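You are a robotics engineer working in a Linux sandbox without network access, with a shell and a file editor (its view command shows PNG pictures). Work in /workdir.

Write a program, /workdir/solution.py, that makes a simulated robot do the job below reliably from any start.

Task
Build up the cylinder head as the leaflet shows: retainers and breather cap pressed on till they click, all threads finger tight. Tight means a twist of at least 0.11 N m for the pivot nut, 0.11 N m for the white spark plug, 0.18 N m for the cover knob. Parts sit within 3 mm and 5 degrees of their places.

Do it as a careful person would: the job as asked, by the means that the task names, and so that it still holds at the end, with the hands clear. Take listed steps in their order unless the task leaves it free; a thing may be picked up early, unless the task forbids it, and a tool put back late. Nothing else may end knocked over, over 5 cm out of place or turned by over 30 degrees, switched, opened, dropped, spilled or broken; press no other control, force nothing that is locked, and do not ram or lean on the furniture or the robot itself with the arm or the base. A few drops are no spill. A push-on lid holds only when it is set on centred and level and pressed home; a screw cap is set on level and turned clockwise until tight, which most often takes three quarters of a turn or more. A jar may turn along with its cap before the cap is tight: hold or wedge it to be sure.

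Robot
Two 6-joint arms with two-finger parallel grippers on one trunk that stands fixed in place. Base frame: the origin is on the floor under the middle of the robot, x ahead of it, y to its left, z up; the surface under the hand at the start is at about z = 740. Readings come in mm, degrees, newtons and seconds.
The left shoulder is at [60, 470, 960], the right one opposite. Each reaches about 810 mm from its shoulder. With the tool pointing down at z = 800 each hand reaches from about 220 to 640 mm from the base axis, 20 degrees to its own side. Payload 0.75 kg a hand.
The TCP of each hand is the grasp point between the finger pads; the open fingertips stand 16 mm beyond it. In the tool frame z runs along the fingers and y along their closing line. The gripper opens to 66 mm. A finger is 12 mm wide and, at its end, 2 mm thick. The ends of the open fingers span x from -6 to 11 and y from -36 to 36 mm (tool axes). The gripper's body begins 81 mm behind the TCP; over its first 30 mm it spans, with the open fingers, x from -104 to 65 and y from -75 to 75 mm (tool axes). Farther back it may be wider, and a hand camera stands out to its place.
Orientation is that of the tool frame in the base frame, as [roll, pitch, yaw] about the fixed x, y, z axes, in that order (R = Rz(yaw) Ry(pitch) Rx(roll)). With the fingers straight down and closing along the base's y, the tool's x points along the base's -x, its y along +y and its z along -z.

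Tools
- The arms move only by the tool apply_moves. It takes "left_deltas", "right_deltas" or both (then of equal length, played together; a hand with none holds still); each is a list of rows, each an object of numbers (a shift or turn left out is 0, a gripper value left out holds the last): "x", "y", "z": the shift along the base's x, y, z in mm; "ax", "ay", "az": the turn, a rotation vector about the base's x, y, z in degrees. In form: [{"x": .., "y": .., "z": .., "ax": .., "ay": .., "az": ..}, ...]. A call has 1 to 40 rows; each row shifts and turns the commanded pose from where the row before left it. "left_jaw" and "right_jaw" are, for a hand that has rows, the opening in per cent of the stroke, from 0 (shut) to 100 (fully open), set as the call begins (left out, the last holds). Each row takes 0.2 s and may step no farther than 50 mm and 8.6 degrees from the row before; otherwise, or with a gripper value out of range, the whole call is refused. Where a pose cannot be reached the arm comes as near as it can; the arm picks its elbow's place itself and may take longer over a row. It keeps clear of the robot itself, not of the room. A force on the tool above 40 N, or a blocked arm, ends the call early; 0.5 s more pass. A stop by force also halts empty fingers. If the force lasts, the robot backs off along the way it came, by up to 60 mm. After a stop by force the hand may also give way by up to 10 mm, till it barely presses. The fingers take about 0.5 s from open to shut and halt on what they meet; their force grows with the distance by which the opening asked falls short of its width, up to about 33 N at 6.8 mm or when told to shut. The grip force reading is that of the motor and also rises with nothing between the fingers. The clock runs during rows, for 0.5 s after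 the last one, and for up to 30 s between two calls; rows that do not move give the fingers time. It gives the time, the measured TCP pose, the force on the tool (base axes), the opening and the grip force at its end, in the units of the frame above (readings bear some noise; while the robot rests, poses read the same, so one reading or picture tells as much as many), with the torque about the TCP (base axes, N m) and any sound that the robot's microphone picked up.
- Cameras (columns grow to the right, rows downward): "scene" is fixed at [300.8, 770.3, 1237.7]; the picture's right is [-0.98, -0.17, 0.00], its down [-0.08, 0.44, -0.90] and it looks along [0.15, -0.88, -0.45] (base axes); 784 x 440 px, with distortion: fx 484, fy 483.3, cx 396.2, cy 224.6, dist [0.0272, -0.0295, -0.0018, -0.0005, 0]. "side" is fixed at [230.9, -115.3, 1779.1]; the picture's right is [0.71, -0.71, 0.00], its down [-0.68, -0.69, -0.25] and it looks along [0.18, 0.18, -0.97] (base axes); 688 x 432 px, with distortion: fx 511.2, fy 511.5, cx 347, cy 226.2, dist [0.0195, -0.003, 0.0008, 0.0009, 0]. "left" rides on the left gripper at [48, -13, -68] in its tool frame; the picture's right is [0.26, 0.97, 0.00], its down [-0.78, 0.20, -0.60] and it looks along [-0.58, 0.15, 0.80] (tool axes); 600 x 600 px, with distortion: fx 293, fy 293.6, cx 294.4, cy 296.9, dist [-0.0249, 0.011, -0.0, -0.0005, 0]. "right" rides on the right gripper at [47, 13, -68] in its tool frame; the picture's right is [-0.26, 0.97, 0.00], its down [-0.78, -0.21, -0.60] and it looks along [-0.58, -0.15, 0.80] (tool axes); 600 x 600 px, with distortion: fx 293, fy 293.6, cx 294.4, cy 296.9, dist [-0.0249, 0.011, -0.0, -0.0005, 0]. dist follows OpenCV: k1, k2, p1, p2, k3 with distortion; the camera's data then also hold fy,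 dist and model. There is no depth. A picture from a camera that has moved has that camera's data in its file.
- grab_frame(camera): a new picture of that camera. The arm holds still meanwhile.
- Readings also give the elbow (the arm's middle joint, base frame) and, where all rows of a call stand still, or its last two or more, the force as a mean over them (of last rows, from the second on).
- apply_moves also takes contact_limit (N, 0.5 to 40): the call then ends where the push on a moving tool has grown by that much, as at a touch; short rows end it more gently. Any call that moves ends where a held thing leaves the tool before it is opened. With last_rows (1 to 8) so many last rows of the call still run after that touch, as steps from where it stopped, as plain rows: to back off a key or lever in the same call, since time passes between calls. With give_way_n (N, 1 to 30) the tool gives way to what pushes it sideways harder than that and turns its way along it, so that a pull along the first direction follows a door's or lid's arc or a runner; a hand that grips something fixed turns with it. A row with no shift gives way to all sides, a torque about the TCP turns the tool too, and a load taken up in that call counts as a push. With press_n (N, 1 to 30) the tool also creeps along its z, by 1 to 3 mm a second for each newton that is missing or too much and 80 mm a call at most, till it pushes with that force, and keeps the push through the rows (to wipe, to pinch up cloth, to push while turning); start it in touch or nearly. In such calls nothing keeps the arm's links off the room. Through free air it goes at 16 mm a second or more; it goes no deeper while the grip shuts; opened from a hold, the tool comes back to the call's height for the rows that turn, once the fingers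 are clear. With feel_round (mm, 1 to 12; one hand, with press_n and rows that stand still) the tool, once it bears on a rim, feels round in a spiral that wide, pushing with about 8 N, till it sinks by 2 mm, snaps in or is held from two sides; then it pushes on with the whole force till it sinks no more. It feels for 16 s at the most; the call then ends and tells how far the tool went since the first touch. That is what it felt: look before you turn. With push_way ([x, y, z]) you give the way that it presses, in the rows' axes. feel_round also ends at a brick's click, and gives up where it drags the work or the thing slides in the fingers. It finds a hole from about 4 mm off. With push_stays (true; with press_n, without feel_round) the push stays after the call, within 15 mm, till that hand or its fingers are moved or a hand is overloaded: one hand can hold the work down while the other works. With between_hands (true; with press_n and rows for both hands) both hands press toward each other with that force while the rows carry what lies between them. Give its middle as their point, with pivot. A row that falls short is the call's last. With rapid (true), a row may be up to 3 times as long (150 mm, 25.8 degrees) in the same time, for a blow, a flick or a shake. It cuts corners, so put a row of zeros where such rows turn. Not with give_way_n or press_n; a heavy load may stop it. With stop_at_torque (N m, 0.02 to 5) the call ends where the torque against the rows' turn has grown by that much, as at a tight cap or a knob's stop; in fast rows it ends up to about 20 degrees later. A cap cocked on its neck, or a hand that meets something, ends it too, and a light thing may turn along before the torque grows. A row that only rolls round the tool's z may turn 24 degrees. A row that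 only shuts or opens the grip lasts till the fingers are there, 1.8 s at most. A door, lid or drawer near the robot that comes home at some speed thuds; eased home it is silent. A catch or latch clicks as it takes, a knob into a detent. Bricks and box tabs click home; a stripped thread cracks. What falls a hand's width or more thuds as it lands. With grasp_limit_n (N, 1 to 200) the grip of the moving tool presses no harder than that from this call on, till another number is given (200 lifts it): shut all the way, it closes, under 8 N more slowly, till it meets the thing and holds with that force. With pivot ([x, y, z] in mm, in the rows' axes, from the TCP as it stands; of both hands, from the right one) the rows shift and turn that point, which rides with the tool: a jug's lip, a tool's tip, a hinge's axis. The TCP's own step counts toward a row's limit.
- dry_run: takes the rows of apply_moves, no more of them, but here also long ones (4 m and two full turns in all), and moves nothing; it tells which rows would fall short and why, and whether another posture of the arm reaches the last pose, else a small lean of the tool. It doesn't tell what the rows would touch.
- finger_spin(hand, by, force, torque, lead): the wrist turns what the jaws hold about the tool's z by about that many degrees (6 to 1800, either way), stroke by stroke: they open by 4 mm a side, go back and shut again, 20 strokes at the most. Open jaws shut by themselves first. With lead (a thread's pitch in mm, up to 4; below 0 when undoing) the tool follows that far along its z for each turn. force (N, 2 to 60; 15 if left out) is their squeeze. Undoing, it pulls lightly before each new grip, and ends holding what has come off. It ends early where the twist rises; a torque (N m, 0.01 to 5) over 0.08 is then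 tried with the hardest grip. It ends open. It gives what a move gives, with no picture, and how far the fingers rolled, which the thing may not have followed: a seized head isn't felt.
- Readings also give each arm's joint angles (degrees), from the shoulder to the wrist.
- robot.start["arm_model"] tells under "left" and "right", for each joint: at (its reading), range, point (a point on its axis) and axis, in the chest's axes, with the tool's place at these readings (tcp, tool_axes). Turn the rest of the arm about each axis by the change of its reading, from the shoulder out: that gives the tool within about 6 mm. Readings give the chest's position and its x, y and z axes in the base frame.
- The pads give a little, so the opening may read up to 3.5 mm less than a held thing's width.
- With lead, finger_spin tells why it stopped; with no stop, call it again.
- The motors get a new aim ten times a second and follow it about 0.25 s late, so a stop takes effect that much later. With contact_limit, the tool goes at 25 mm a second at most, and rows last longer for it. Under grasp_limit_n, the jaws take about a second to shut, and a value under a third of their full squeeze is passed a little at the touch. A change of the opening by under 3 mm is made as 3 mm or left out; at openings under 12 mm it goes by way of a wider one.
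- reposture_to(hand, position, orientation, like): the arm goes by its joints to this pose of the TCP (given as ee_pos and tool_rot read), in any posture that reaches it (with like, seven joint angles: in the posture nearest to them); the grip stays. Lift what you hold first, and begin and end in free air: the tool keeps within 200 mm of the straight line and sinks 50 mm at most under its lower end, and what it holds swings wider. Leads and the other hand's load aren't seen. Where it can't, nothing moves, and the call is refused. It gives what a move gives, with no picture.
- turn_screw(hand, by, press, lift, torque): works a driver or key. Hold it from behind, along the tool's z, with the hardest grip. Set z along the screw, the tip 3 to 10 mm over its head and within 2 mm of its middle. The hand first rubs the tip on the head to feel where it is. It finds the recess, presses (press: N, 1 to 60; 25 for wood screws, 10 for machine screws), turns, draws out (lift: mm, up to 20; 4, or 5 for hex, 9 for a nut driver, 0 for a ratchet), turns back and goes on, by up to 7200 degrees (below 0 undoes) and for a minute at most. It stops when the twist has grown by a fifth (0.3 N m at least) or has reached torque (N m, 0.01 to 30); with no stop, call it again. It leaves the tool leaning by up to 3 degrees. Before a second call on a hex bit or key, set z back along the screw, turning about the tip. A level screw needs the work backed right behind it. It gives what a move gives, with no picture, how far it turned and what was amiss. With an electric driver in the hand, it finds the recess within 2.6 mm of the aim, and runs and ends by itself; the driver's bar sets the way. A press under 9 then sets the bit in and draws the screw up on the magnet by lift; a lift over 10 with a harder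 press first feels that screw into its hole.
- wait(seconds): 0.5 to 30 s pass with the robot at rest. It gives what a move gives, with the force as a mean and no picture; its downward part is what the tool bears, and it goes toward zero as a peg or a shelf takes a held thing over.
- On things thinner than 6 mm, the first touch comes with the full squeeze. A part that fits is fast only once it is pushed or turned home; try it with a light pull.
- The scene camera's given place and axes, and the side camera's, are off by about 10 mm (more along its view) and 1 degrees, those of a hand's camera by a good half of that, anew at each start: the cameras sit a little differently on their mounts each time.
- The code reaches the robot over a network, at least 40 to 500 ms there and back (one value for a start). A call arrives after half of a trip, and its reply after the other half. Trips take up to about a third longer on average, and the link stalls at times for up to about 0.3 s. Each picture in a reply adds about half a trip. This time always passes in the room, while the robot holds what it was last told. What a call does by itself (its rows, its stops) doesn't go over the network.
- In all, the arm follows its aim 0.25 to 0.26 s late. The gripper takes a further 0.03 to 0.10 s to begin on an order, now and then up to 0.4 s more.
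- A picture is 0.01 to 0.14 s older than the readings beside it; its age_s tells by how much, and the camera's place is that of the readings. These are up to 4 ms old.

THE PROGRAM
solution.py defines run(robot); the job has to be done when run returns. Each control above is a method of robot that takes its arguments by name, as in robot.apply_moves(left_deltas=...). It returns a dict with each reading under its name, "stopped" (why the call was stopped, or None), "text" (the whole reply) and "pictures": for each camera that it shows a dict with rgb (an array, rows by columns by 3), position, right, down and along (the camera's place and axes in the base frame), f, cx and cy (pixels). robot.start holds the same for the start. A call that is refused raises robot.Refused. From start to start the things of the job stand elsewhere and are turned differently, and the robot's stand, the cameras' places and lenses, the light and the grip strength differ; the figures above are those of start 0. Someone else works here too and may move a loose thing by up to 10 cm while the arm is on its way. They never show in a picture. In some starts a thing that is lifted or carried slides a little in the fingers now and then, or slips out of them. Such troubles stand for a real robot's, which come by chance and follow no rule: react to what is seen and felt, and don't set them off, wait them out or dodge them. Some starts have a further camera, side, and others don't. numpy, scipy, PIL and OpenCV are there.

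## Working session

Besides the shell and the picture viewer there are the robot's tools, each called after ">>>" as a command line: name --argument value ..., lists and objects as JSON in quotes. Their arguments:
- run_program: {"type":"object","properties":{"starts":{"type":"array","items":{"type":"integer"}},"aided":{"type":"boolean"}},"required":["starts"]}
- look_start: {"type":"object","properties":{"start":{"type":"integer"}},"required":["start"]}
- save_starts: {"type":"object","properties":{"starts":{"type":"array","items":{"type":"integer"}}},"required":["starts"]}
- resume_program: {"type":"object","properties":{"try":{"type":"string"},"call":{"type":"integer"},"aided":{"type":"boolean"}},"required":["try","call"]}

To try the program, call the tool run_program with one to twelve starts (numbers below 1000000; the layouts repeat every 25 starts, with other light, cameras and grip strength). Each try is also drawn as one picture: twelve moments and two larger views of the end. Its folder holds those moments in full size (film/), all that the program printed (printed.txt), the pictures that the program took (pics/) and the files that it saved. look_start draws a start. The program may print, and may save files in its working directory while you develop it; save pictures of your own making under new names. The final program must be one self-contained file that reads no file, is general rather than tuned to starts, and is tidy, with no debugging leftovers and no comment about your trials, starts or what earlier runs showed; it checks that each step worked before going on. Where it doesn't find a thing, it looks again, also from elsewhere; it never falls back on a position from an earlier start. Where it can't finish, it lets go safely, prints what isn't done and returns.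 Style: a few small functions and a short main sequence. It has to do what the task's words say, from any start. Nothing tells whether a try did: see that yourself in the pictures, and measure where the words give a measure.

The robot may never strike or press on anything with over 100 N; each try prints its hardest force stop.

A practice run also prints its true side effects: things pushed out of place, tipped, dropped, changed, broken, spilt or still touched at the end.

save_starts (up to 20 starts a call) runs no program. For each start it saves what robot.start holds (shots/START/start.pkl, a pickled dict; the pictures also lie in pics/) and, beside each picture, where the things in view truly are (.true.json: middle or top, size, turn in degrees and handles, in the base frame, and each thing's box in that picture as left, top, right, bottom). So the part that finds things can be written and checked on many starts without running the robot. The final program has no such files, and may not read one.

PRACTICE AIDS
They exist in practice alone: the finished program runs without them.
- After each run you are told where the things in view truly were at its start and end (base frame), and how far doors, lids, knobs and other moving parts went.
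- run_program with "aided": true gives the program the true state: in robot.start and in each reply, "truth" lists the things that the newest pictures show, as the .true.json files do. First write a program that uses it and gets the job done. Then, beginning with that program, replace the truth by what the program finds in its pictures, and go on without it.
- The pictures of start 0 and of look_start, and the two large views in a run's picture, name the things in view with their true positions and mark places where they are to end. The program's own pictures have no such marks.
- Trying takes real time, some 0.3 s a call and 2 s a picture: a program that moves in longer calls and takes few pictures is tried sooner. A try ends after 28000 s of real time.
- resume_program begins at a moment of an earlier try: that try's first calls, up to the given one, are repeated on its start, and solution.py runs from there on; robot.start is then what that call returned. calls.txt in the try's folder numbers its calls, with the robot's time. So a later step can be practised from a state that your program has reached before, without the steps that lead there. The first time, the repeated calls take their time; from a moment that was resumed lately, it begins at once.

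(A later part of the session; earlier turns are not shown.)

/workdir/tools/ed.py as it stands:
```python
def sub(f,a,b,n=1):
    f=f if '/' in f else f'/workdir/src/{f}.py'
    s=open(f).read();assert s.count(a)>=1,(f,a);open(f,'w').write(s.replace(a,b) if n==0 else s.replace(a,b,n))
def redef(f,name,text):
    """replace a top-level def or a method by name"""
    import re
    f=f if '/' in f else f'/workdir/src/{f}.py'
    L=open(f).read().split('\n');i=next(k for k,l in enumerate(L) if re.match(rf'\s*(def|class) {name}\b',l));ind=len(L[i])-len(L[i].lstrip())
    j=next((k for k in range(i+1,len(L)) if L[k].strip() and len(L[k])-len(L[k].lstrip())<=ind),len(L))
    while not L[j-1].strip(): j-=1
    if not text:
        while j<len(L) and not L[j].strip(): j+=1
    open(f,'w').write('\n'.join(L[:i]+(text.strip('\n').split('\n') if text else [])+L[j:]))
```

>>> run_program --starts '[26,34,36,38,42,30]' --aided true

```text
start 26: the program ran to its end; ended at 1403 s after 1368 calls; force stops 0; side effects: none; picture: runs/023_start26/film.png
truly, at the start (base frame, mm): valve spring middle [342.0, -79.0, 761.0], turned -61.0 degrees; push rod middle [535.0, 0.0, 797.0], turned -90.0 degrees; rocker arm middle [480.0, 33.0, 757.0], turned -19.0 degrees; valve spring middle [383.0, 8.0, 761.0], turned 124.0 degrees; push rod middle [535.0, 50.0, 797.0], turned -90.0 degrees; rocker arm middle [574.0, -28.0, 757.0], turned -156.0 degrees; cork gasket middle [380.0, -315.0, 760.0], turned -90.0 degrees; rocker cover middle [503.0, -463.0, 783.0], turned 162.0 degrees; spring retainer middle [348.0, -178.0, 754.0], turned -79.0 degrees; pivot nut middle [416.0, 175.0, 757.0], turned -73.0 degrees; spring retainer middle [472.0, -38.0, 754.0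], turned 139.0 degrees; pivot nut middle [360.0, 220.0, 750.0], turned -87.0 degrees; white spark plug middle [514.0, -264.0, 761.0], turned -52.0 degrees; cover knob middle [581.0, -227.0, 755.0], turned -4.0 degrees; breather cap middle [454.0, -262.0, 759.0], turned -102.0 degrees; cylinder head middle [455.0, -150.0, 824.0], turned -90.0 degrees
truly, at the end (base frame, mm): valve spring middle [343.0, -78.0, 761.0], turned -61.0 degrees; push rod middle [499.0, -129.0, 835.0], turned -12.0 degrees; rocker arm middle [477.0, -129.0, 885.0], turned -90.0 degrees; valve spring middle [299.0, -45.0, 761.0], turned 1.0 degrees; push rod middle [536.0, 51.0, 797.0], turned -90.0 degrees; rocker arm middle [575.0, -27.0, 757.0], turned -156.0 degrees; cork gasket middle [381.0, -314.0, 760.0], turned -90.0 degrees; rocker cover middle [504.0, -462.0, 783.0], turned 162.0 degrees; spring retainer middle [453.0, -128.0, 872.0], turned -84.0 degrees; pivot nut middle [475.0, -128.0, 895.0], turned -23.0 degrees; spring retainer middle [473.0, -37.0, 754.0], turned 139.0 degrees; pivot nut middle [362.0, 221.0, 750.0], turned -77.0 degrees; white spark plug middle [515.0, -263.0, 761.0], turned -52.0 degrees; cover knob middle [582.0, -227.0, 755.0], turned -4.0 degrees; breather cap middle [455.0, -261.0, 760.0], turned -102.0 degrees; cylinder head middle [457.0, -148.0, 824.0], turned -90.0 degrees
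valve spring: the valve spring does not go in
valve spring: the valve spring does not go in
valve spring: the valve spring does not go in
valve spring: the valve spring does not go in
valve spring: the valve spring does not go in
valve spring: the valve spring does not go in
valve spring: the valve spring does not go in
valve spring: the valve spring does not go in
valve spring: the valve spring does not go in
not done ['spring', 'spring', 'retainer', 'rod', 'arm', 'nut', 'plug', 'gasket', 'cover', 'knob', 'cap']

start 34: the program ran to its end; ended at 1642 s after 1279 calls; force stops 0; side effects: none; picture: runs/023_start34/film.png
truly, at the start (base frame, mm): valve spring middle [308.0, 81.0, 761.0], turned -2.0 degrees; push rod middle [535.0, 100.0, 797.0], turned -90.0 degrees; rocker arm middle [460.0, 89.0, 757.0], turned 11.0 degrees; valve spring middle [564.0, 75.0, 761.0], turned -135.0 degrees; push rod middle [535.0, 150.0, 797.0], turned -90.0 degrees; rocker arm middle [392.0, 100.0, 757.0], turned 159.0 degrees; cork gasket middle [380.0, -215.0, 760.0], turned -90.0 degrees; rocker cover middle [421.0, -353.0, 783.0], turned 167.0 degrees; spring retainer middle [375.0, 160.0, 754.0], turned 115.0 degrees; pivot nut middle [321.0, 290.0, 757.0], turned 126.0 degrees; spring retainer middle [345.0, -39.0, 754.0], turned 12.0 degrees; pivot nut middle [536.0, 211.0, 757.0], turned -52.0 degrees; white spark plug middle [508.0, -266.0, 761.0], turned 176.0 degrees; cover knob middle [603.0, -208.0, 749.0], turned 18.0 degrees; breather cap middle [562.0, -150.0, 759.0], turned 58.0 degrees; cylinder head middle [455.0, -50.0, 824.0], turned -90.0 degrees
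truly, at the end (base frame, mm): valve spring middle [456.0, -276.0, 761.0], turned 91.0 degrees; push rod middle [494.0, -33.0, 835.0], turned -139.0 degrees; rocker arm middle [453.0, 88.0, 757.0], turned -4.0 degrees; valve spring middle [561.0, 72.0, 761.0], turned -135.0 degrees; push rod middle [532.0, 147.0, 797.0], turned -90.0 degrees; rocker arm middle [472.0, -33.0, 885.0], turned -84.0 degrees; cork gasket middle [378.0, -218.0, 760.0], turned -90.0 degrees; rocker cover middle [419.0, -356.0, 783.0], turned 168.0 degrees; spring retainer middle [372.0, 157.0, 754.0], turned 115.0 degrees; pivot nut middle [318.0, 286.0, 757.0], turned 126.0 degrees; spring retainer middle [448.0, -33.0, 872.0], turned 20.0 degrees; pivot nut middle [470.0, -33.0, 895.0], turned 96.0 degrees; white spark plug middle [506.0, -270.0, 761.0], turned 176.0 degrees; cover knob middle [603.0, -208.0, 749.0], turned 18.0 degrees; breather cap middle [562.0, -155.0, 760.0], turned -29.0 degrees
valve spring: the valve spring does not go in
valve spring: the valve spring does not go in
valve spring: a pose is out of reach
valve spring: a pose is out of reach
valve spring: a pose is out of reach
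valve spring: a pose is out of reach
valve spring: a pose is out of reach
valve spring: a pose is out of reach
valve spring: the valve spring does not go in
rocker arm: the rocker arm does not sit right
pivot nut: the pivot nut does not sit right
pivot nut: the pivot nut is not under the hand
pivot nut: the pivot nut is not under the hand
pivot nut: the pivot nut is not under the hand
pivot nut: the pivot nut is not under the hand
pivot nut: the pivot nut is not under the hand
pivot nut: the pivot nut is not under the hand
pivot nut: the pivot nut is not where it was
not done ['spring', 'spring', 'retainer', 'rod', 'arm', 'nut', 'plug', 'gasket', 'cover', 'knob', 'cap']

start 36: the program ran to its end; ended at 1088 s after 1034 calls; force stops 1, the hardest at 41 N; side effects: none; picture: runs/023_start36/film.png
truly, at the start (base frame, mm): valve spring middle [299.0, -95.0, 761.0], turned -171.0 degrees; push rod middle [485.0, -50.0, 797.0], turned -90.0 degrees; rocker arm middle [372.0, -14.0, 757.0], turned 74.0 degrees; valve spring middle [473.0, -83.0, 761.0], turned 131.0 degrees; push rod middle [485.0, 0.0, 797.0], turned -90.0 degrees; rocker arm middle [443.0, 9.0, 757.0], turned 38.0 degrees; cork gasket middle [330.0, -365.0, 760.0], turned -90.0 degrees; rocker cover middle [474.0, -520.0, 783.0], turned 115.0 degrees; spring retainer middle [340.0, -79.0, 754.0], turned 22.0 degrees; pivot nut middle [387.0, 147.0, 757.0], turned 45.0 degrees; spring retainer middle [287.0, -249.0, 754.0], turned -178.0 degrees; pivot nut middle [362.0, 66.0, 757.0], turned 84.0 degrees; white spark plug middle [550.0, -207.0, 750.0], turned 48.0 degrees; cover knob middle [550.0, -351.0, 749.0], turned 15.0 degrees; breather cap middle [426.0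, -408.0, 759.0], turned -53.0 degrees; cylinder head middle [405.0, -200.0, 824.0], turned -90.0 degrees
truly, at the end (base frame, mm): valve spring middle [228.0, -316.0, 760.0], turned -157.0 degrees; push rod middle [488.0, -48.0, 797.0], turned -90.0 degrees; rocker arm middle [430.0, -217.0, 885.0], turned -90.0 degrees; valve spring middle [406.0, -217.0, 857.0], turned -154.0 degrees; push rod middle [452.0, -217.0, 835.0], turned -117.0 degrees; rocker arm middle [446.0, 10.0, 757.0], turned 38.0 degrees; cork gasket middle [333.0, -363.0, 760.0], turned -90.0 degrees; rocker cover middle [478.0, -518.0, 783.0], turned 115.0 degrees; spring retainer middle [406.0, -217.0, 872.0], turned -21.0 degrees; pivot nut middle [390.0, 149.0, 757.0], turned 45.0 degrees; spring retainer middle [290.0, -248.0, 754.0], turned -178.0 degrees; white spark plug middle [551.0, -207.0, 750.0], turned 34.0 degrees; cover knob middle [550.0, -351.0, 749.0], turned 15.0 degrees; breather cap middle [430.0, -406.0, 760.0], turned -53.0 degrees; cylinder head middle [410.0, -197.0, 824.0], turned -90.0 degrees; engine job board middle [378.0, -198.0, 760.0], turned -90.0 degrees
valve spring: the valve spring does not go in
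valve spring: the valve spring does not go in
valve spring: the valve spring does not go in
valve spring: the valve spring does not go in
valve spring: the valve spring does not go in
valve spring: the valve spring does not go in
valve spring: the valve spring is not where it was
valve spring: stopped in row 3 (right hand): the force on the tool passed its limit at 41 N (the readings are from after the stop); the commanded pose is now the measured one
valve spring: the valve spring is not where it was
not done ['spring', 'spring', 'retainer', 'rod', 'arm', 'nut', 'plug', 'gasket', 'cover', 'knob', 'cap']

start 38: the program ran to its end; ended at 1698 s after 1353 calls; force stops 0; side effects: none; picture: runs/023_start38/film.png
truly, at the start (base frame, mm): valve spring middle [301.0, 190.0, 761.0], turned -31.0 degrees; push rod middle [535.0, 200.0, 797.0], turned -90.0 degrees; rocker arm middle [319.0, 79.0, 757.0], turned -129.0 degrees; valve spring middle [481.0, 214.0, 761.0], turned -46.0 degrees; push rod middle [535.0, 250.0, 797.0], turned -90.0 degrees; rocker arm middle [459.0, 250.0, 757.0], turned -90.0 degrees; cork gasket middle [380.0, -115.0, 760.0], turned -90.0 degrees; rocker cover middle [393.0, -263.0, 783.0], turned 140.0 degrees; spring retainer middle [572.0, 192.0, 754.0], turned -140.0 degrees; pivot nut middle [353.0, 367.0, 757.0], turned -179.0 degrees; spring retainer middle [412.0, 206.0, 754.0], turned -127.0 degrees; pivot nut middle [419.0, 441.0, 747.0], turned -144.0 degrees; white spark plug middle [607.0, -124.0, 750.0], turned -27.0 degrees; cover knob middle [620.0, 83.0, 749.0], turned -6.0 degrees; breather cap middle [480.0, -165.0, 759.0], turned 167.0 degrees; cylinder head middle [455.0, 50.0, 824.0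], turned -90.0 degrees
truly, at the end (base frame, mm): valve spring middle [374.0, 177.0, 761.0], turned -26.0 degrees; push rod middle [533.0, 203.0, 797.0], turned -90.0 degrees; rocker arm middle [317.0, 81.0, 757.0], turned -129.0 degrees; valve spring middle [479.0, 217.0, 761.0], turned -46.0 degrees; push rod middle [496.0, 32.0, 835.0], turned -110.0 degrees; rocker arm middle [508.0, 51.0, 865.0], turned -179.0 degrees; cork gasket middle [378.0, -113.0, 760.0], turned -90.0 degrees; rocker cover middle [391.0, -261.0, 783.0], turned 140.0 degrees; spring retainer middle [449.0, 32.0, 872.0], turned -156.0 degrees; pivot nut middle [471.0, 32.0, 895.0], turned 90.0 degrees; spring retainer middle [410.0, 209.0, 754.0], turned -127.0 degrees; pivot nut middle [419.0, 441.0, 747.0], turned -144.0 degrees; white spark plug middle [607.0, -124.0, 750.0], turned -27.0 degrees; cover knob middle [620.0, 83.0, 749.0], turned -6.0 degrees; breather cap middle [475.0, -164.0, 760.0], turned -143.0 degrees; blue t-shirt middle [676.0, -467.0, 790.0], its own corners (two of the hem, then the upper outer ends) [[719.0, -368.0, 746.0], [700.0, -400.0, 745.0], [636.0, -370.0, 774.0], [651.0, -370.0, 748.0]], the middle of its top edge [655.0, -525.0, 822.0], 12% lying open
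valve spring: the valve spring can't be put there as it is held
valve spring: a pose is out of reach
valve spring: a pose is out of reach
valve spring: the valve spring does not go in
valve spring: the valve spring does not go in
valve spring: a pose is out of reach
valve spring: row 3 steps farther than a row can; nothing moved
valve spring: the valve spring does not go in
valve spring: a pose is out of reach
rocker arm: the rocker arm does not go in
rocker arm: the rocker arm does not go in
rocker arm: the rocker arm is not where it was
rocker arm: it is unclear how the rocker arm lies
rocker arm: it is unclear how the rocker arm lies
rocker arm: row 15 steps farther than a row can; nothing moved
rocker arm: it is unclear how the rocker arm lies
rocker arm: the rocker arm does not go in
rocker arm: the rocker arm is not where it was
pivot nut: the pivot nut is not where it was
not done ['spring', 'spring', 'retainer', 'rod', 'arm', 'arm', 'nut', 'plug', 'gasket', 'cover', 'knob', 'cap']

start 42: the program ran to its end; ended at 1155 s after 1041 calls; force stops 1, the hardest at 40 N; side effects: none; picture: runs/023_start42/film.png
truly, at the start (base frame, mm): valve spring middle [317.0, 266.0, 761.0], turned 71.0 degrees; push rod middle [485.0, 250.0, 797.0], turned -90.0 degrees; rocker arm middle [382.0, 233.0, 757.0], turned 158.0 degrees; valve spring middle [554.0, 256.0, 749.0], turned -88.0 degrees; push rod middle [485.0, 300.0, 797.0], turned -90.0 degrees; rocker arm middle [535.0, 311.0, 755.0], turned 58.0 degrees; cork gasket middle [330.0, -65.0, 760.0], turned -90.0 degrees; rocker cover middle [324.0, -201.0, 783.0], turned -24.0 degrees; spring retainer middle [338.0, 215.0, 754.0], turned 174.0 degrees; pivot nut middle [446.0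, 386.0, 757.0], turned -108.0 degrees; spring retainer middle [510.0, 191.0, 754.0], turned 73.0 degrees; pivot nut middle [498.0, 376.0, 757.0], turned -77.0 degrees; white spark plug middle [523.0, -50.0, 761.0], turned -179.0 degrees; cover knob middle [417.0, -82.0, 765.0], turned -110.0 degrees; breather cap middle [548.0, -13.0, 749.0], turned -12.0 degrees; cylinder head middle [405.0, 100.0, 824.0], turned -90.0 degrees
truly, at the end (base frame, mm): valve spring middle [401.0, 120.0, 857.0], turned 150.0 degrees; push rod middle [447.0, 121.0, 835.0], turned -101.0 degrees; rocker arm middle [425.0, 120.0, 885.0], turned -90.0 degrees; valve spring middle [554.0, 256.0, 749.0], turned -88.0 degrees; push rod middle [485.0, 300.0, 797.0], turned -90.0 degrees; rocker arm middle [537.0, 311.0, 755.0], turned 57.0 degrees; cork gasket middle [330.0, -65.0, 760.0], turned -90.0 degrees; rocker cover middle [324.0, -201.0, 783.0], turned -24.0 degrees; spring retainer middle [338.0, 215.0, 754.0], turned 174.0 degrees; pivot nut middle [446.0, 386.0, 757.0], turned -108.0 degrees; spring retainer middle [401.0, 120.0, 872.0], turned 82.0 degrees; pivot nut middle [423.0, 120.0, 895.0], turned -128.0 degrees; white spark plug middle [523.0, -50.0, 761.0], turned -179.0 degrees; cover knob middle [417.0, -82.0, 765.0], turned -35.0 degrees; breather cap middle [548.0, -13.0, 749.0], turned -12.0 degrees; blue t-shirt middle [626.0, -416.0, 790.0], its own corners (two of the hem, then the upper outer ends) [[669.0, -317.0, 746.0], [651.0, -349.0, 745.0], [587.0, -319.0, 774.0], [601.0, -320.0, 748.0]], the middle of its top edge [605.0, -475.0, 822.0], 12% lying open
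valve spring: the valve spring does not go in
valve spring: the valve spring does not go in
valve spring: the valve spring does not go in
valve spring: stopped in row 5 (left hand): the force on the tool passed its limit at 40 N (the readings are from after the stop); the commanded pose is now the measured one
valve spring: the valve spring does not go in
valve spring: the valve spring does not go in
valve spring: the valve spring does not go in
valve spring: the valve spring is not where it was
valve spring: the valve spring is not where it was
not done ['spring', 'spring', 'retainer', 'rod', 'arm', 'nut', 'plug', 'gasket', 'cover', 'knob', 'cap']

start 30: the program ran to its end; ended at 637 s after 365 calls; force stops 0; side effects: rocker breather on the floor; picture: runs/023_start30/film.png
truly, at the start (base frame, mm): valve spring middle [294.0, -51.0, 761.0], turned -25.0 degrees; push rod middle [535.0, 0.0, 797.0], turned -90.0 degrees; rocker arm middle [408.0, -35.0, 757.0], turned -64.0 degrees; valve spring middle [407.0, 13.0, 761.0], turned 41.0 degrees; push rod middle [535.0, 50.0, 797.0], turned -90.0 degrees; rocker arm middle [503.0, 31.0, 757.0], turned -169.0 degrees; cork gasket middle [380.0, -315.0, 760.0], turned -90.0 degrees; rocker cover middle [486.0, -468.0, 783.0], turned -97.0 degrees; spring retainer middle [294.0, -180.0, 754.0], turned -38.0 degrees; pivot nut middle [418.0, 123.0, 757.0], turned -176.0 degrees; spring retainer middle [370.0, 69.0, 754.0], turned 6.0 degrees; pivot nut middle [403.0, 156.0, 757.0], turned 140.0 degrees; white spark plug middle [608.0, -311.0, 750.0], turned -25.0 degrees; cover knob middle [570.0, -155.0, 753.0], turned 123.0 degrees; breather cap middle [499.0, -318.0, 759.0],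 turned 45.0 degrees; cylinder head middle [455.0, -150.0, 824.0], turned -90.0 degrees
truly, at the end (base frame, mm): valve spring middle [294.0, -51.0, 761.0], turned -25.0 degrees; push rod middle [535.0, 0.0, 797.0], turned -90.0 degrees; rocker arm middle [408.0, -35.0, 757.0], turned -64.0 degrees; valve spring middle [407.0, 13.0, 761.0], turned 41.0 degrees; push rod middle [535.0, 50.0, 797.0], turned -90.0 degrees; rocker arm middle [503.0, 31.0, 757.0], turned -169.0 degrees; cork gasket middle [472.0, -150.0, 850.0], turned -90.0 degrees; rocker cover middle [472.0, -150.0, 885.0], turned -90.0 degrees; spring retainer middle [294.0, -180.0, 754.0], turned -38.0 degrees; pivot nut middle [418.0, 123.0, 757.0], turned -176.0 degrees; spring retainer middle [370.0, 69.0, 754.0], turned 6.0 degrees; pivot nut middle [403.0, 156.0, 757.0], turned 140.0 degrees; white spark plug middle [401.0, -150.0, 870.0], turned 147.0 degrees; cover knob middle [579.0, -172.0, 754.0], turned -68.0 degrees; breather cap middle [584.0, 748.0, 9.0], turned -86.0 degrees; cylinder head middle [455.0, -150.0, 824.0], turned -90.0 degrees
spark plug: row 2 steps farther than a row can; nothing moved
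spark plug: row 3 steps farther than a row can; nothing moved
spark plug: row 3 steps farther than a row can; nothing moved
cover knob: a pose is out of reach
cover knob: no hand can take the cover knob
cover knob: no hand can take the cover knob
cover knob: no hand can take the cover knob
cover knob: no hand can take the cover knob
cover knob: no hand can take the cover knob
cover knob: no hand can take the cover knob
cover knob: no hand can take the cover knob
cover knob: no hand can take the cover knob
breather cap: the fingers did not close on the breather cap
breather cap: the breather cap does not go in
breather cap: the breather cap is not where it was
breather cap: no hand can take the breather cap
breather cap: no hand can take the breather cap
breather cap: no hand can take the breather cap
breather cap: no hand can take the breather cap
breather cap: no hand can take the breather cap
breather cap: no hand can take the breather cap
not done ['spring', 'spring', 'retainer', 'retainer', 'rod', 'rod', 'arm', 'arm', 'nut', 'nut', 'knob', 'cap']
```

```bash
cd /workdir; head -75 runs/023_start26/log.txt | tail -61 | cut -c1-200
```

```text
24 == spring#0 placed=False t=40 real=136 cpu=34
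24  plan spring right cost 5 lean 9 w 19 gap 31 final True tilt 9
26  confirm [-72.2 159.   21.4] tilt 180.0 yaw 94 0.54 |true [-72. 158.  11.] err [-0.2  1.  -0.1] yaw -146 tilt 0
28   near 1.00 miss [-1.2 -0.6 -1.8] |true [-72. 158.  11.] err [-0.7  0.9  0.2] yaw -146 tilt 0
30   near 1.00 miss [-0.5 -0.6 -1.1] |true [-72. 158.  11.] err [-0.7  0.8 -0.1] yaw -146 tilt 0
33   gauge 0.99  [-72.  158.2  35.7] tilt 4.4 yaw 36 dhold [-0.  0.  0.] [0. 0. 0.] gap 18.3 |true [-72. 157.  47.] err [-0.6  0.7 -0.8] yaw -156 tilt 1
35   gauge 0.89  [ -5.8  21.2 145.4] tilt 0.7 yaw 0 dhold [-0.6  0.   0.8] [0.1 0.5 0. ] gap 18.3 |true [ -5.  21. 155.] err [-0.7  0.3  0.9] yaw 169 tilt 5
37   gauge 0.89  [ -5.5  20.  132. ] tilt 0.1 yaw 0 dhold [-0.7  0.   0.8] [0.1 0.5 0.1] gap 18.0 |true [ -5.  19. 142.] err [-0.5  0.9  0.5] yaw 169 tilt 4
39   gauge 0.93  [ -4.5  19.6 132.1] tilt 0.0 yaw -0 dhold [-0.8  0.   0.9] [0.1 0.7 0.1] gap 18.0 |true [ -3.  19. 142.] err [-1.5  0.6  0.6] yaw 168 tilt 4
41   gauge 1.00 SLID [ -4.9  20.6 120.4] tilt 3.7 yaw 1 dhold [0. 0. 0.] [0. 0. 0.] gap 18.0 |true [ -2.  19. 127.] err [-3.5  1.9  3.9] yaw 168 tilt 5
43   gauge 0.83  [ -5.   21.2 101.5] tilt 2.9 yaw 2 dhold [-0.5 -0.   0.5] [0.  0.8 0.1] gap 18.0 |true [ -3.  20. 108.] err [-2.4  1.5  3.9] yaw 164 tilt 6
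43   caught [ -1.4  20.7 113.1] roll 38.7 F [0.7, 1.9, 15.2] T [-0.29, 0.21, 0.15] gap 18.0  
45   gauge 1.00  [ -5.2  20.5 129.5] tilt 4.2 yaw 2 dhold [0. 0. 0.] [0. 0. 0.] gap 18.0 |true [ -3.  20. 136.] err [-2.9  0.9  3.9] yaw 164 tilt 6
47   gauge 0.99  [ -2.1  18.9 129.8] tilt 1.3 yaw -0 dhold [-0.1 -0.  -0.1] [-0.2  0.3  0. ] gap 18.0 |true [  0.  18. 137.] err [-2.3  0.8  3.3] yaw 162 tilt 8
49   gauge 1.00  [ -4.1  21.3 129.8] tilt 1.3 yaw 0 dhold [ 0.  -0.  -0.2] [-0.1  0.3 -0. ] gap 18.0 |true [ -2.  20. 137.] err [-2.2  1.1  3.3] yaw 162 tilt 9
51   gauge 1.00  [ -4.4  20.4 130. ] tilt 1.2 yaw -0 dhold [-0.  -0.  -0.1] [-0.1  0.2 -0. ] gap 18.0 |true [ -2.  19. 137.] err [-2.5  1.2  3.5] yaw 162 tilt 9
53   gauge 0.94  [ -3.7  20.2 118.1] tilt 0.6 yaw -0 dhold [-0.2  0.   0.2] [ 0.   0.5 -0. ] gap 18.0 |true [ -1.  19. 124.] err [-2.6  1.1  4.6] yaw 162 tilt 9
55   gauge 0.87  [ -5.   21.1 101.5] tilt 0.8 yaw 0 dhold [ 0.1 -0.   0.4] [0.1 0.1 0.1] gap 18.0 |true [ -3.  20. 108.] err [-2.   0.9  4. ] yaw 161 tilt 8
55   caught [ -1.1  20.  112.5] roll 37.2 F [-1.8, 0.3, 12.5] T [-0.08, 0.24, 0.01] gap 18.0  
57   gauge 1.00  [ -6.2  19.6 130. ] tilt 0.2 yaw 0 dhold [-0.  0. -0.] [0. 0. 0.] gap 18.0 |true [ -4.  18. 137.] err [-2.1  1.6  3.5] yaw 161 tilt 7
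59   gauge 1.00  [ -2.5  20.4 129.1] tilt 1.3 yaw -0 dhold [-0. -0.  0.] [-0.  -0.3  0.1] gap 18.0 |true [  0.  19. 136.] err [-2.7  1.3  3.6] yaw 161 tilt 7
61   gauge 1.00  [ -2.4  20.  118.4] tilt 0.2 yaw 0 dhold [-0.1  0.   0.2] [ 0.1  0.2 -0. ] gap 18.0 |true [  0.  19. 125.] err [-2.4  1.   3.9] yaw 161 tilt 7
63   gauge 0.79  [ -4.9  21.3 101.3] tilt 0.7 yaw 1 dhold [-0.1 -0.   0.5] [ 0.1 -0.3  0.1] gap 18.0 |true [ -3.  20. 108.] err [-2.   1.3  3.8] yaw 161 tilt 7
63   caught [ -1.1  20.4 111.9] roll 37.4 F [-0.6, 1.7, 15.3] T [-0.18, 0.32, 0.02] gap 18.0  
65   gauge 1.00  [ -5.5  20.4 131.3] tilt 0.9 yaw 1 dhold [0. 0. 0.] [0. 0. 0.] gap 18.0 |true [ -3.  19. 139.] err [-2.7  1.4  2.8] yaw 161 tilt 6
67   gauge 1.00  [ -4.   20.7 119.8] tilt 1.0 yaw 1 dhold [-0.1  0.   0.3] [ 0.1  0.2 -0. ] gap 18.0 |true [ -1.  20. 127.] err [-3.   0.9  3.3] yaw 161 tilt 7
69   gauge 0.91  [ -5.   20.8 100. ] tilt 1.7 yaw 1 dhold [ 0.6 -0.1  0.6] [ 0.1 -1.3  0.2] gap 18.0 |true [ -3.  20. 108.] err [-2.3  0.9  2.5] yaw 160 tilt 2
69   caught [ -1.7  20.1 110.4] roll 37.0 F [2.3, 3.1, 12.1] T [-0.25, 0.08, 0.02] gap 18.0  
71   gauge 1.00  [ -5.   20.8 128.2] tilt 3.4 yaw 2 dhold [ 0. -0.  0.] [0. 0. 0.] gap 18.0 |true [ -3.  20. 136.] err [-2.6  0.9  2.7] yaw 161 tilt 2
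73   gauge 1.00  [ -4.1  20.8 128.7] tilt 0.2 yaw 0 dhold [0.  0.  0.1] [ 0.  -0.3  0. ] gap 18.0 |true [ -2.  20. 136.] err [-2.1  0.9  3.2] yaw 160 tilt 5
75   gauge 0.95  [ -3.8  20.8 118.4] tilt 0.8 yaw 1 dhold [-0.2  0.1  0.3] [ 0.1  0.1 -0. ] gap 18.0 |true [ -2.  20. 125.] err [-1.6  0.8  3.9] yaw 160 tilt 6
77   gauge 0.73  [ -4.7  20.7 100. ] tilt 0.6 yaw 2 dhold [ 0.6 -0.1  0.8] [ 0.1 -1.1  0.2] gap 18.0 |true [ -3.  20. 108.] err [-1.8  0.7  2.5] yaw 160 tilt 1
77   caught [ -1.5  20.  109.3] roll 35.1 F [-0.7, 0.5, 9.4] T [-0.01, -0.04, -0.07] gap 18.0  
79   gauge 1.00  [ -6.5  19.6 132. ] tilt 2.6 yaw 1 dhold [0. 0. 0.] [0. 0. 0.] gap 18.0 |true [ -5.  19. 139.] err [-2.   0.6  3.4] yaw 161 tilt 1
81   gauge 0.98  [ -4.3  17.9 132.7] tilt 0.7 yaw 0 dhold [0.1 0.  0.2] [-0.  -0.6 -0.1] gap 18.0 |true [ -3.  17. 139.] err [-1.4  0.9  4.2] yaw 159 tilt 3
83   gauge 1.00  [ -4.2  19.2 131. ] tilt 0.5 yaw -0 dhold [0.  0.  0.2] [ 0.  -0.5 -0.1] gap 18.0 |true [ -3.  18. 137.] err [-1.3  1.1  4.5] yaw 159 tilt 3
85   gauge 0.85  [ -4.2  18.2 117.8] tilt 0.6 yaw 0 dhold [-0.   0.   0.2] [ 0.1 -0.5 -0. ] gap 18.0 |true [ -2.  17. 125.] err [-2.1  1.2  3.3] yaw 159 tilt 4
87   gauge 0.78  [ -4.5  20.4 101.8] tilt 1.2 yaw 1 dhold [-0.4  0.   0.6] [0.1 0.6 0. ] gap 18.0 |true [ -3.  19. 109.] err [-1.2  1.5  3.3] yaw 160 tilt 8
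87   caught [ -0.2  19.7 110. ] roll 34.4 F [0.9, 2.0, 12.3] T [-0.16, -0.03, -0.08] gap 18.0  
89   gauge 1.00  [ -4.   21.  131.6] tilt 2.0 yaw 1 dhold [-0.  0.  0.] [0. 0. 0.] gap 18.0 |true [ -2.  20. 138.] err [-1.6  1.1  4.1] yaw 161 tilt 8
91   gauge 1.00  [ -1.7  20.  132. ] tilt 1.7 yaw -0 dhold [-0.1  0.   0.2] [-0.   0.  -0.1] gap 18.0 |true [  1.  19. 138.] err [-2.5  1.2  4.5] yaw 159 tilt 7
93   gauge 0.94  [ -2.5  19.6 116.8] tilt 3.4 yaw -0 dhold [-0.2  0.1  0.5] [ 0.   0.5 -0.2] gap 18.0 |true [  0.  19. 123.] err [-2.   0.9  4.3] yaw 160 tilt 8
95   gauge 0.73  [ -4.3  21.2 102.3] tilt 3.1 yaw 1 dhold [-0.  -0.1  0.5] [ 0.1 -0.1  0.1] gap 18.0 |true [ -2.  20. 109.] err [-1.8  1.5  3.8] yaw 161 tilt 8
95   caught [  0.4  20.6 109.7] roll 34.6 F [-8.0, -4.1, 13.8] T [-0.11, 0.32, -0.05] gap 18.0  
97   gauge 1.00  [ -3.8  21.4 131.1] tilt 3.1 yaw 1 dhold [0. 0. 0.] [0. 0. 0.] gap 18.0 |true [ -1.  21. 138.] err [-2.4  0.8  3.6] yaw 161 tilt 8
99   gauge 0.98  [ -7.   19.7 126.6] tilt 0.7 yaw 1 dhold [-0.1  0.   0.1] [-0.   0.4 -0.1] gap 18.0 |true [ -5.  18. 133.] err [-1.9  1.8  4.1] yaw 160 tilt 6
101   gauge 0.98  [ -7.   19.5 128.8] tilt 0.7 yaw -0 dhold [-0.1  0.   0.2] [-0.   0.3 -0.1] gap 18.0 |true [ -5.  18. 135.] err [-1.9  1.6  4.3] yaw 160 tilt 6
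103   gauge 1.00  [ -4.4  20.5 130.4] tilt 0.5 yaw 1 dhold [-0.   0.   0.1] [-0.   0.1 -0. ] gap 18.0 |true [ -2.  19. 137.] err [-2.5  1.5  3.9] yaw 161 tilt 6
105   gauge 1.00  [ -7.2  19.3 131. ] tilt 0.6 yaw -0 dhold [-0.1  0.   0.4] [-0.   0.3 -0.1] gap 18.0 |true [ -5.  18. 137.] err [-2.1  1.4  4.5] yaw 160 tilt 6
107   gauge 1.00  [ -5.7  20.3 130.6] tilt 0.1 yaw 0 dhold [-0.1  0.   0.2] [-0.1  0.3 -0.1] gap 18.0 |true [ -4.  19. 137.] err [-1.7  1.3  4.1] yaw 160 tilt 6
109   gauge 0.97  [ -5.4  20.8 123. ] tilt 0.5 yaw 0 dhold [-0.1  0.   0.1] [ 0.   0.5 -0.1] gap 18.0 |true [ -3.  20. 129.] err [-2.3  0.9  4.5] yaw 160 tilt 6
111   gauge 0.80  [ -4.9  20.6 102.2] tilt 0.1 yaw 1 dhold [ 0.  -0.   0.4] [0.  0.1 0. ] gap 18.0 |true [ -3.  19. 108.] err [-1.9  1.6  4.7] yaw 161 tilt 6
111   caught [ -0.5  19.7 109.5] roll 34.0 F [4.1, 4.7, 13.0] T [-0.3, 0.06, -0.1] gap 18.0  
113   gauge 1.00  [ -4.5  20.8 133.4] tilt 0.3 yaw 1 dhold [ 0. -0.  0.] [0. 0. 0.] gap 18.0 |true [ -2.  20. 140.] err [-2.5  0.9  3.9] yaw 161 tilt 6
115   gauge 1.00  [ -5.1  22.2 131.1] tilt 0.3 yaw -0 dhold [0. 0. 0.] [ 0.1 -0.1  0. ] gap 18.0 |true [ -3.  21. 137.] err [-2.1  1.2  4.6] yaw 160 tilt 7
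117   gauge 1.00  [ -3.2  22.1 130.9] tilt 0.3 yaw 0 dhold [ 0.  0. -0.] [ 0.  -0.1  0. ] gap 18.0 |true [ -1.  21. 137.] err [-2.3  1.2  4.4] yaw 160 tilt 6
119   gauge 0.95  [ -3.6  22.4 120.7] tilt 1.0 yaw 1 dhold [-0.1  0.   0.1] [ 0.   0.4 -0. ] gap 18.0 |true [ -1.  21. 127.] err [-2.4  1.5  4.2] yaw 161 tilt 7
121   gauge 0.78  [ -4.5  21.2 102.5] tilt 0.9 yaw 1 dhold [ 0.  -0.   0.4] [0.  0.4 0. ] gap 18.0 |true [ -2.  20. 109.] err [-2.3  1.3  4. ] yaw 161 tilt 7
121   caught [ -0.   20.4 109.8] roll 33.7 F [2.3, 3.5, 13.0] T [-0.45, 0.06, -0.11] gap 18.0  
123   gauge 1.00  [ -4.4  20.9 132.9] tilt 0.9 yaw 2 dhold [-0.  0.  0.] [0. 0. 0.] gap 18.0 |true [ -2.  20. 139.] err [-2.3  1.   4.4] yaw 161 tilt 7
125   gauge 1.00  [ -3.5  17.2 132.5] tilt 2.1 yaw 0 dhold [ 0.   0.  -0.1] [-0.1  0.  -0.1] gap 18.0 |true [ -1.  16. 139.] err [-2.3  1.5  4. ] yaw 160 tilt 7
```

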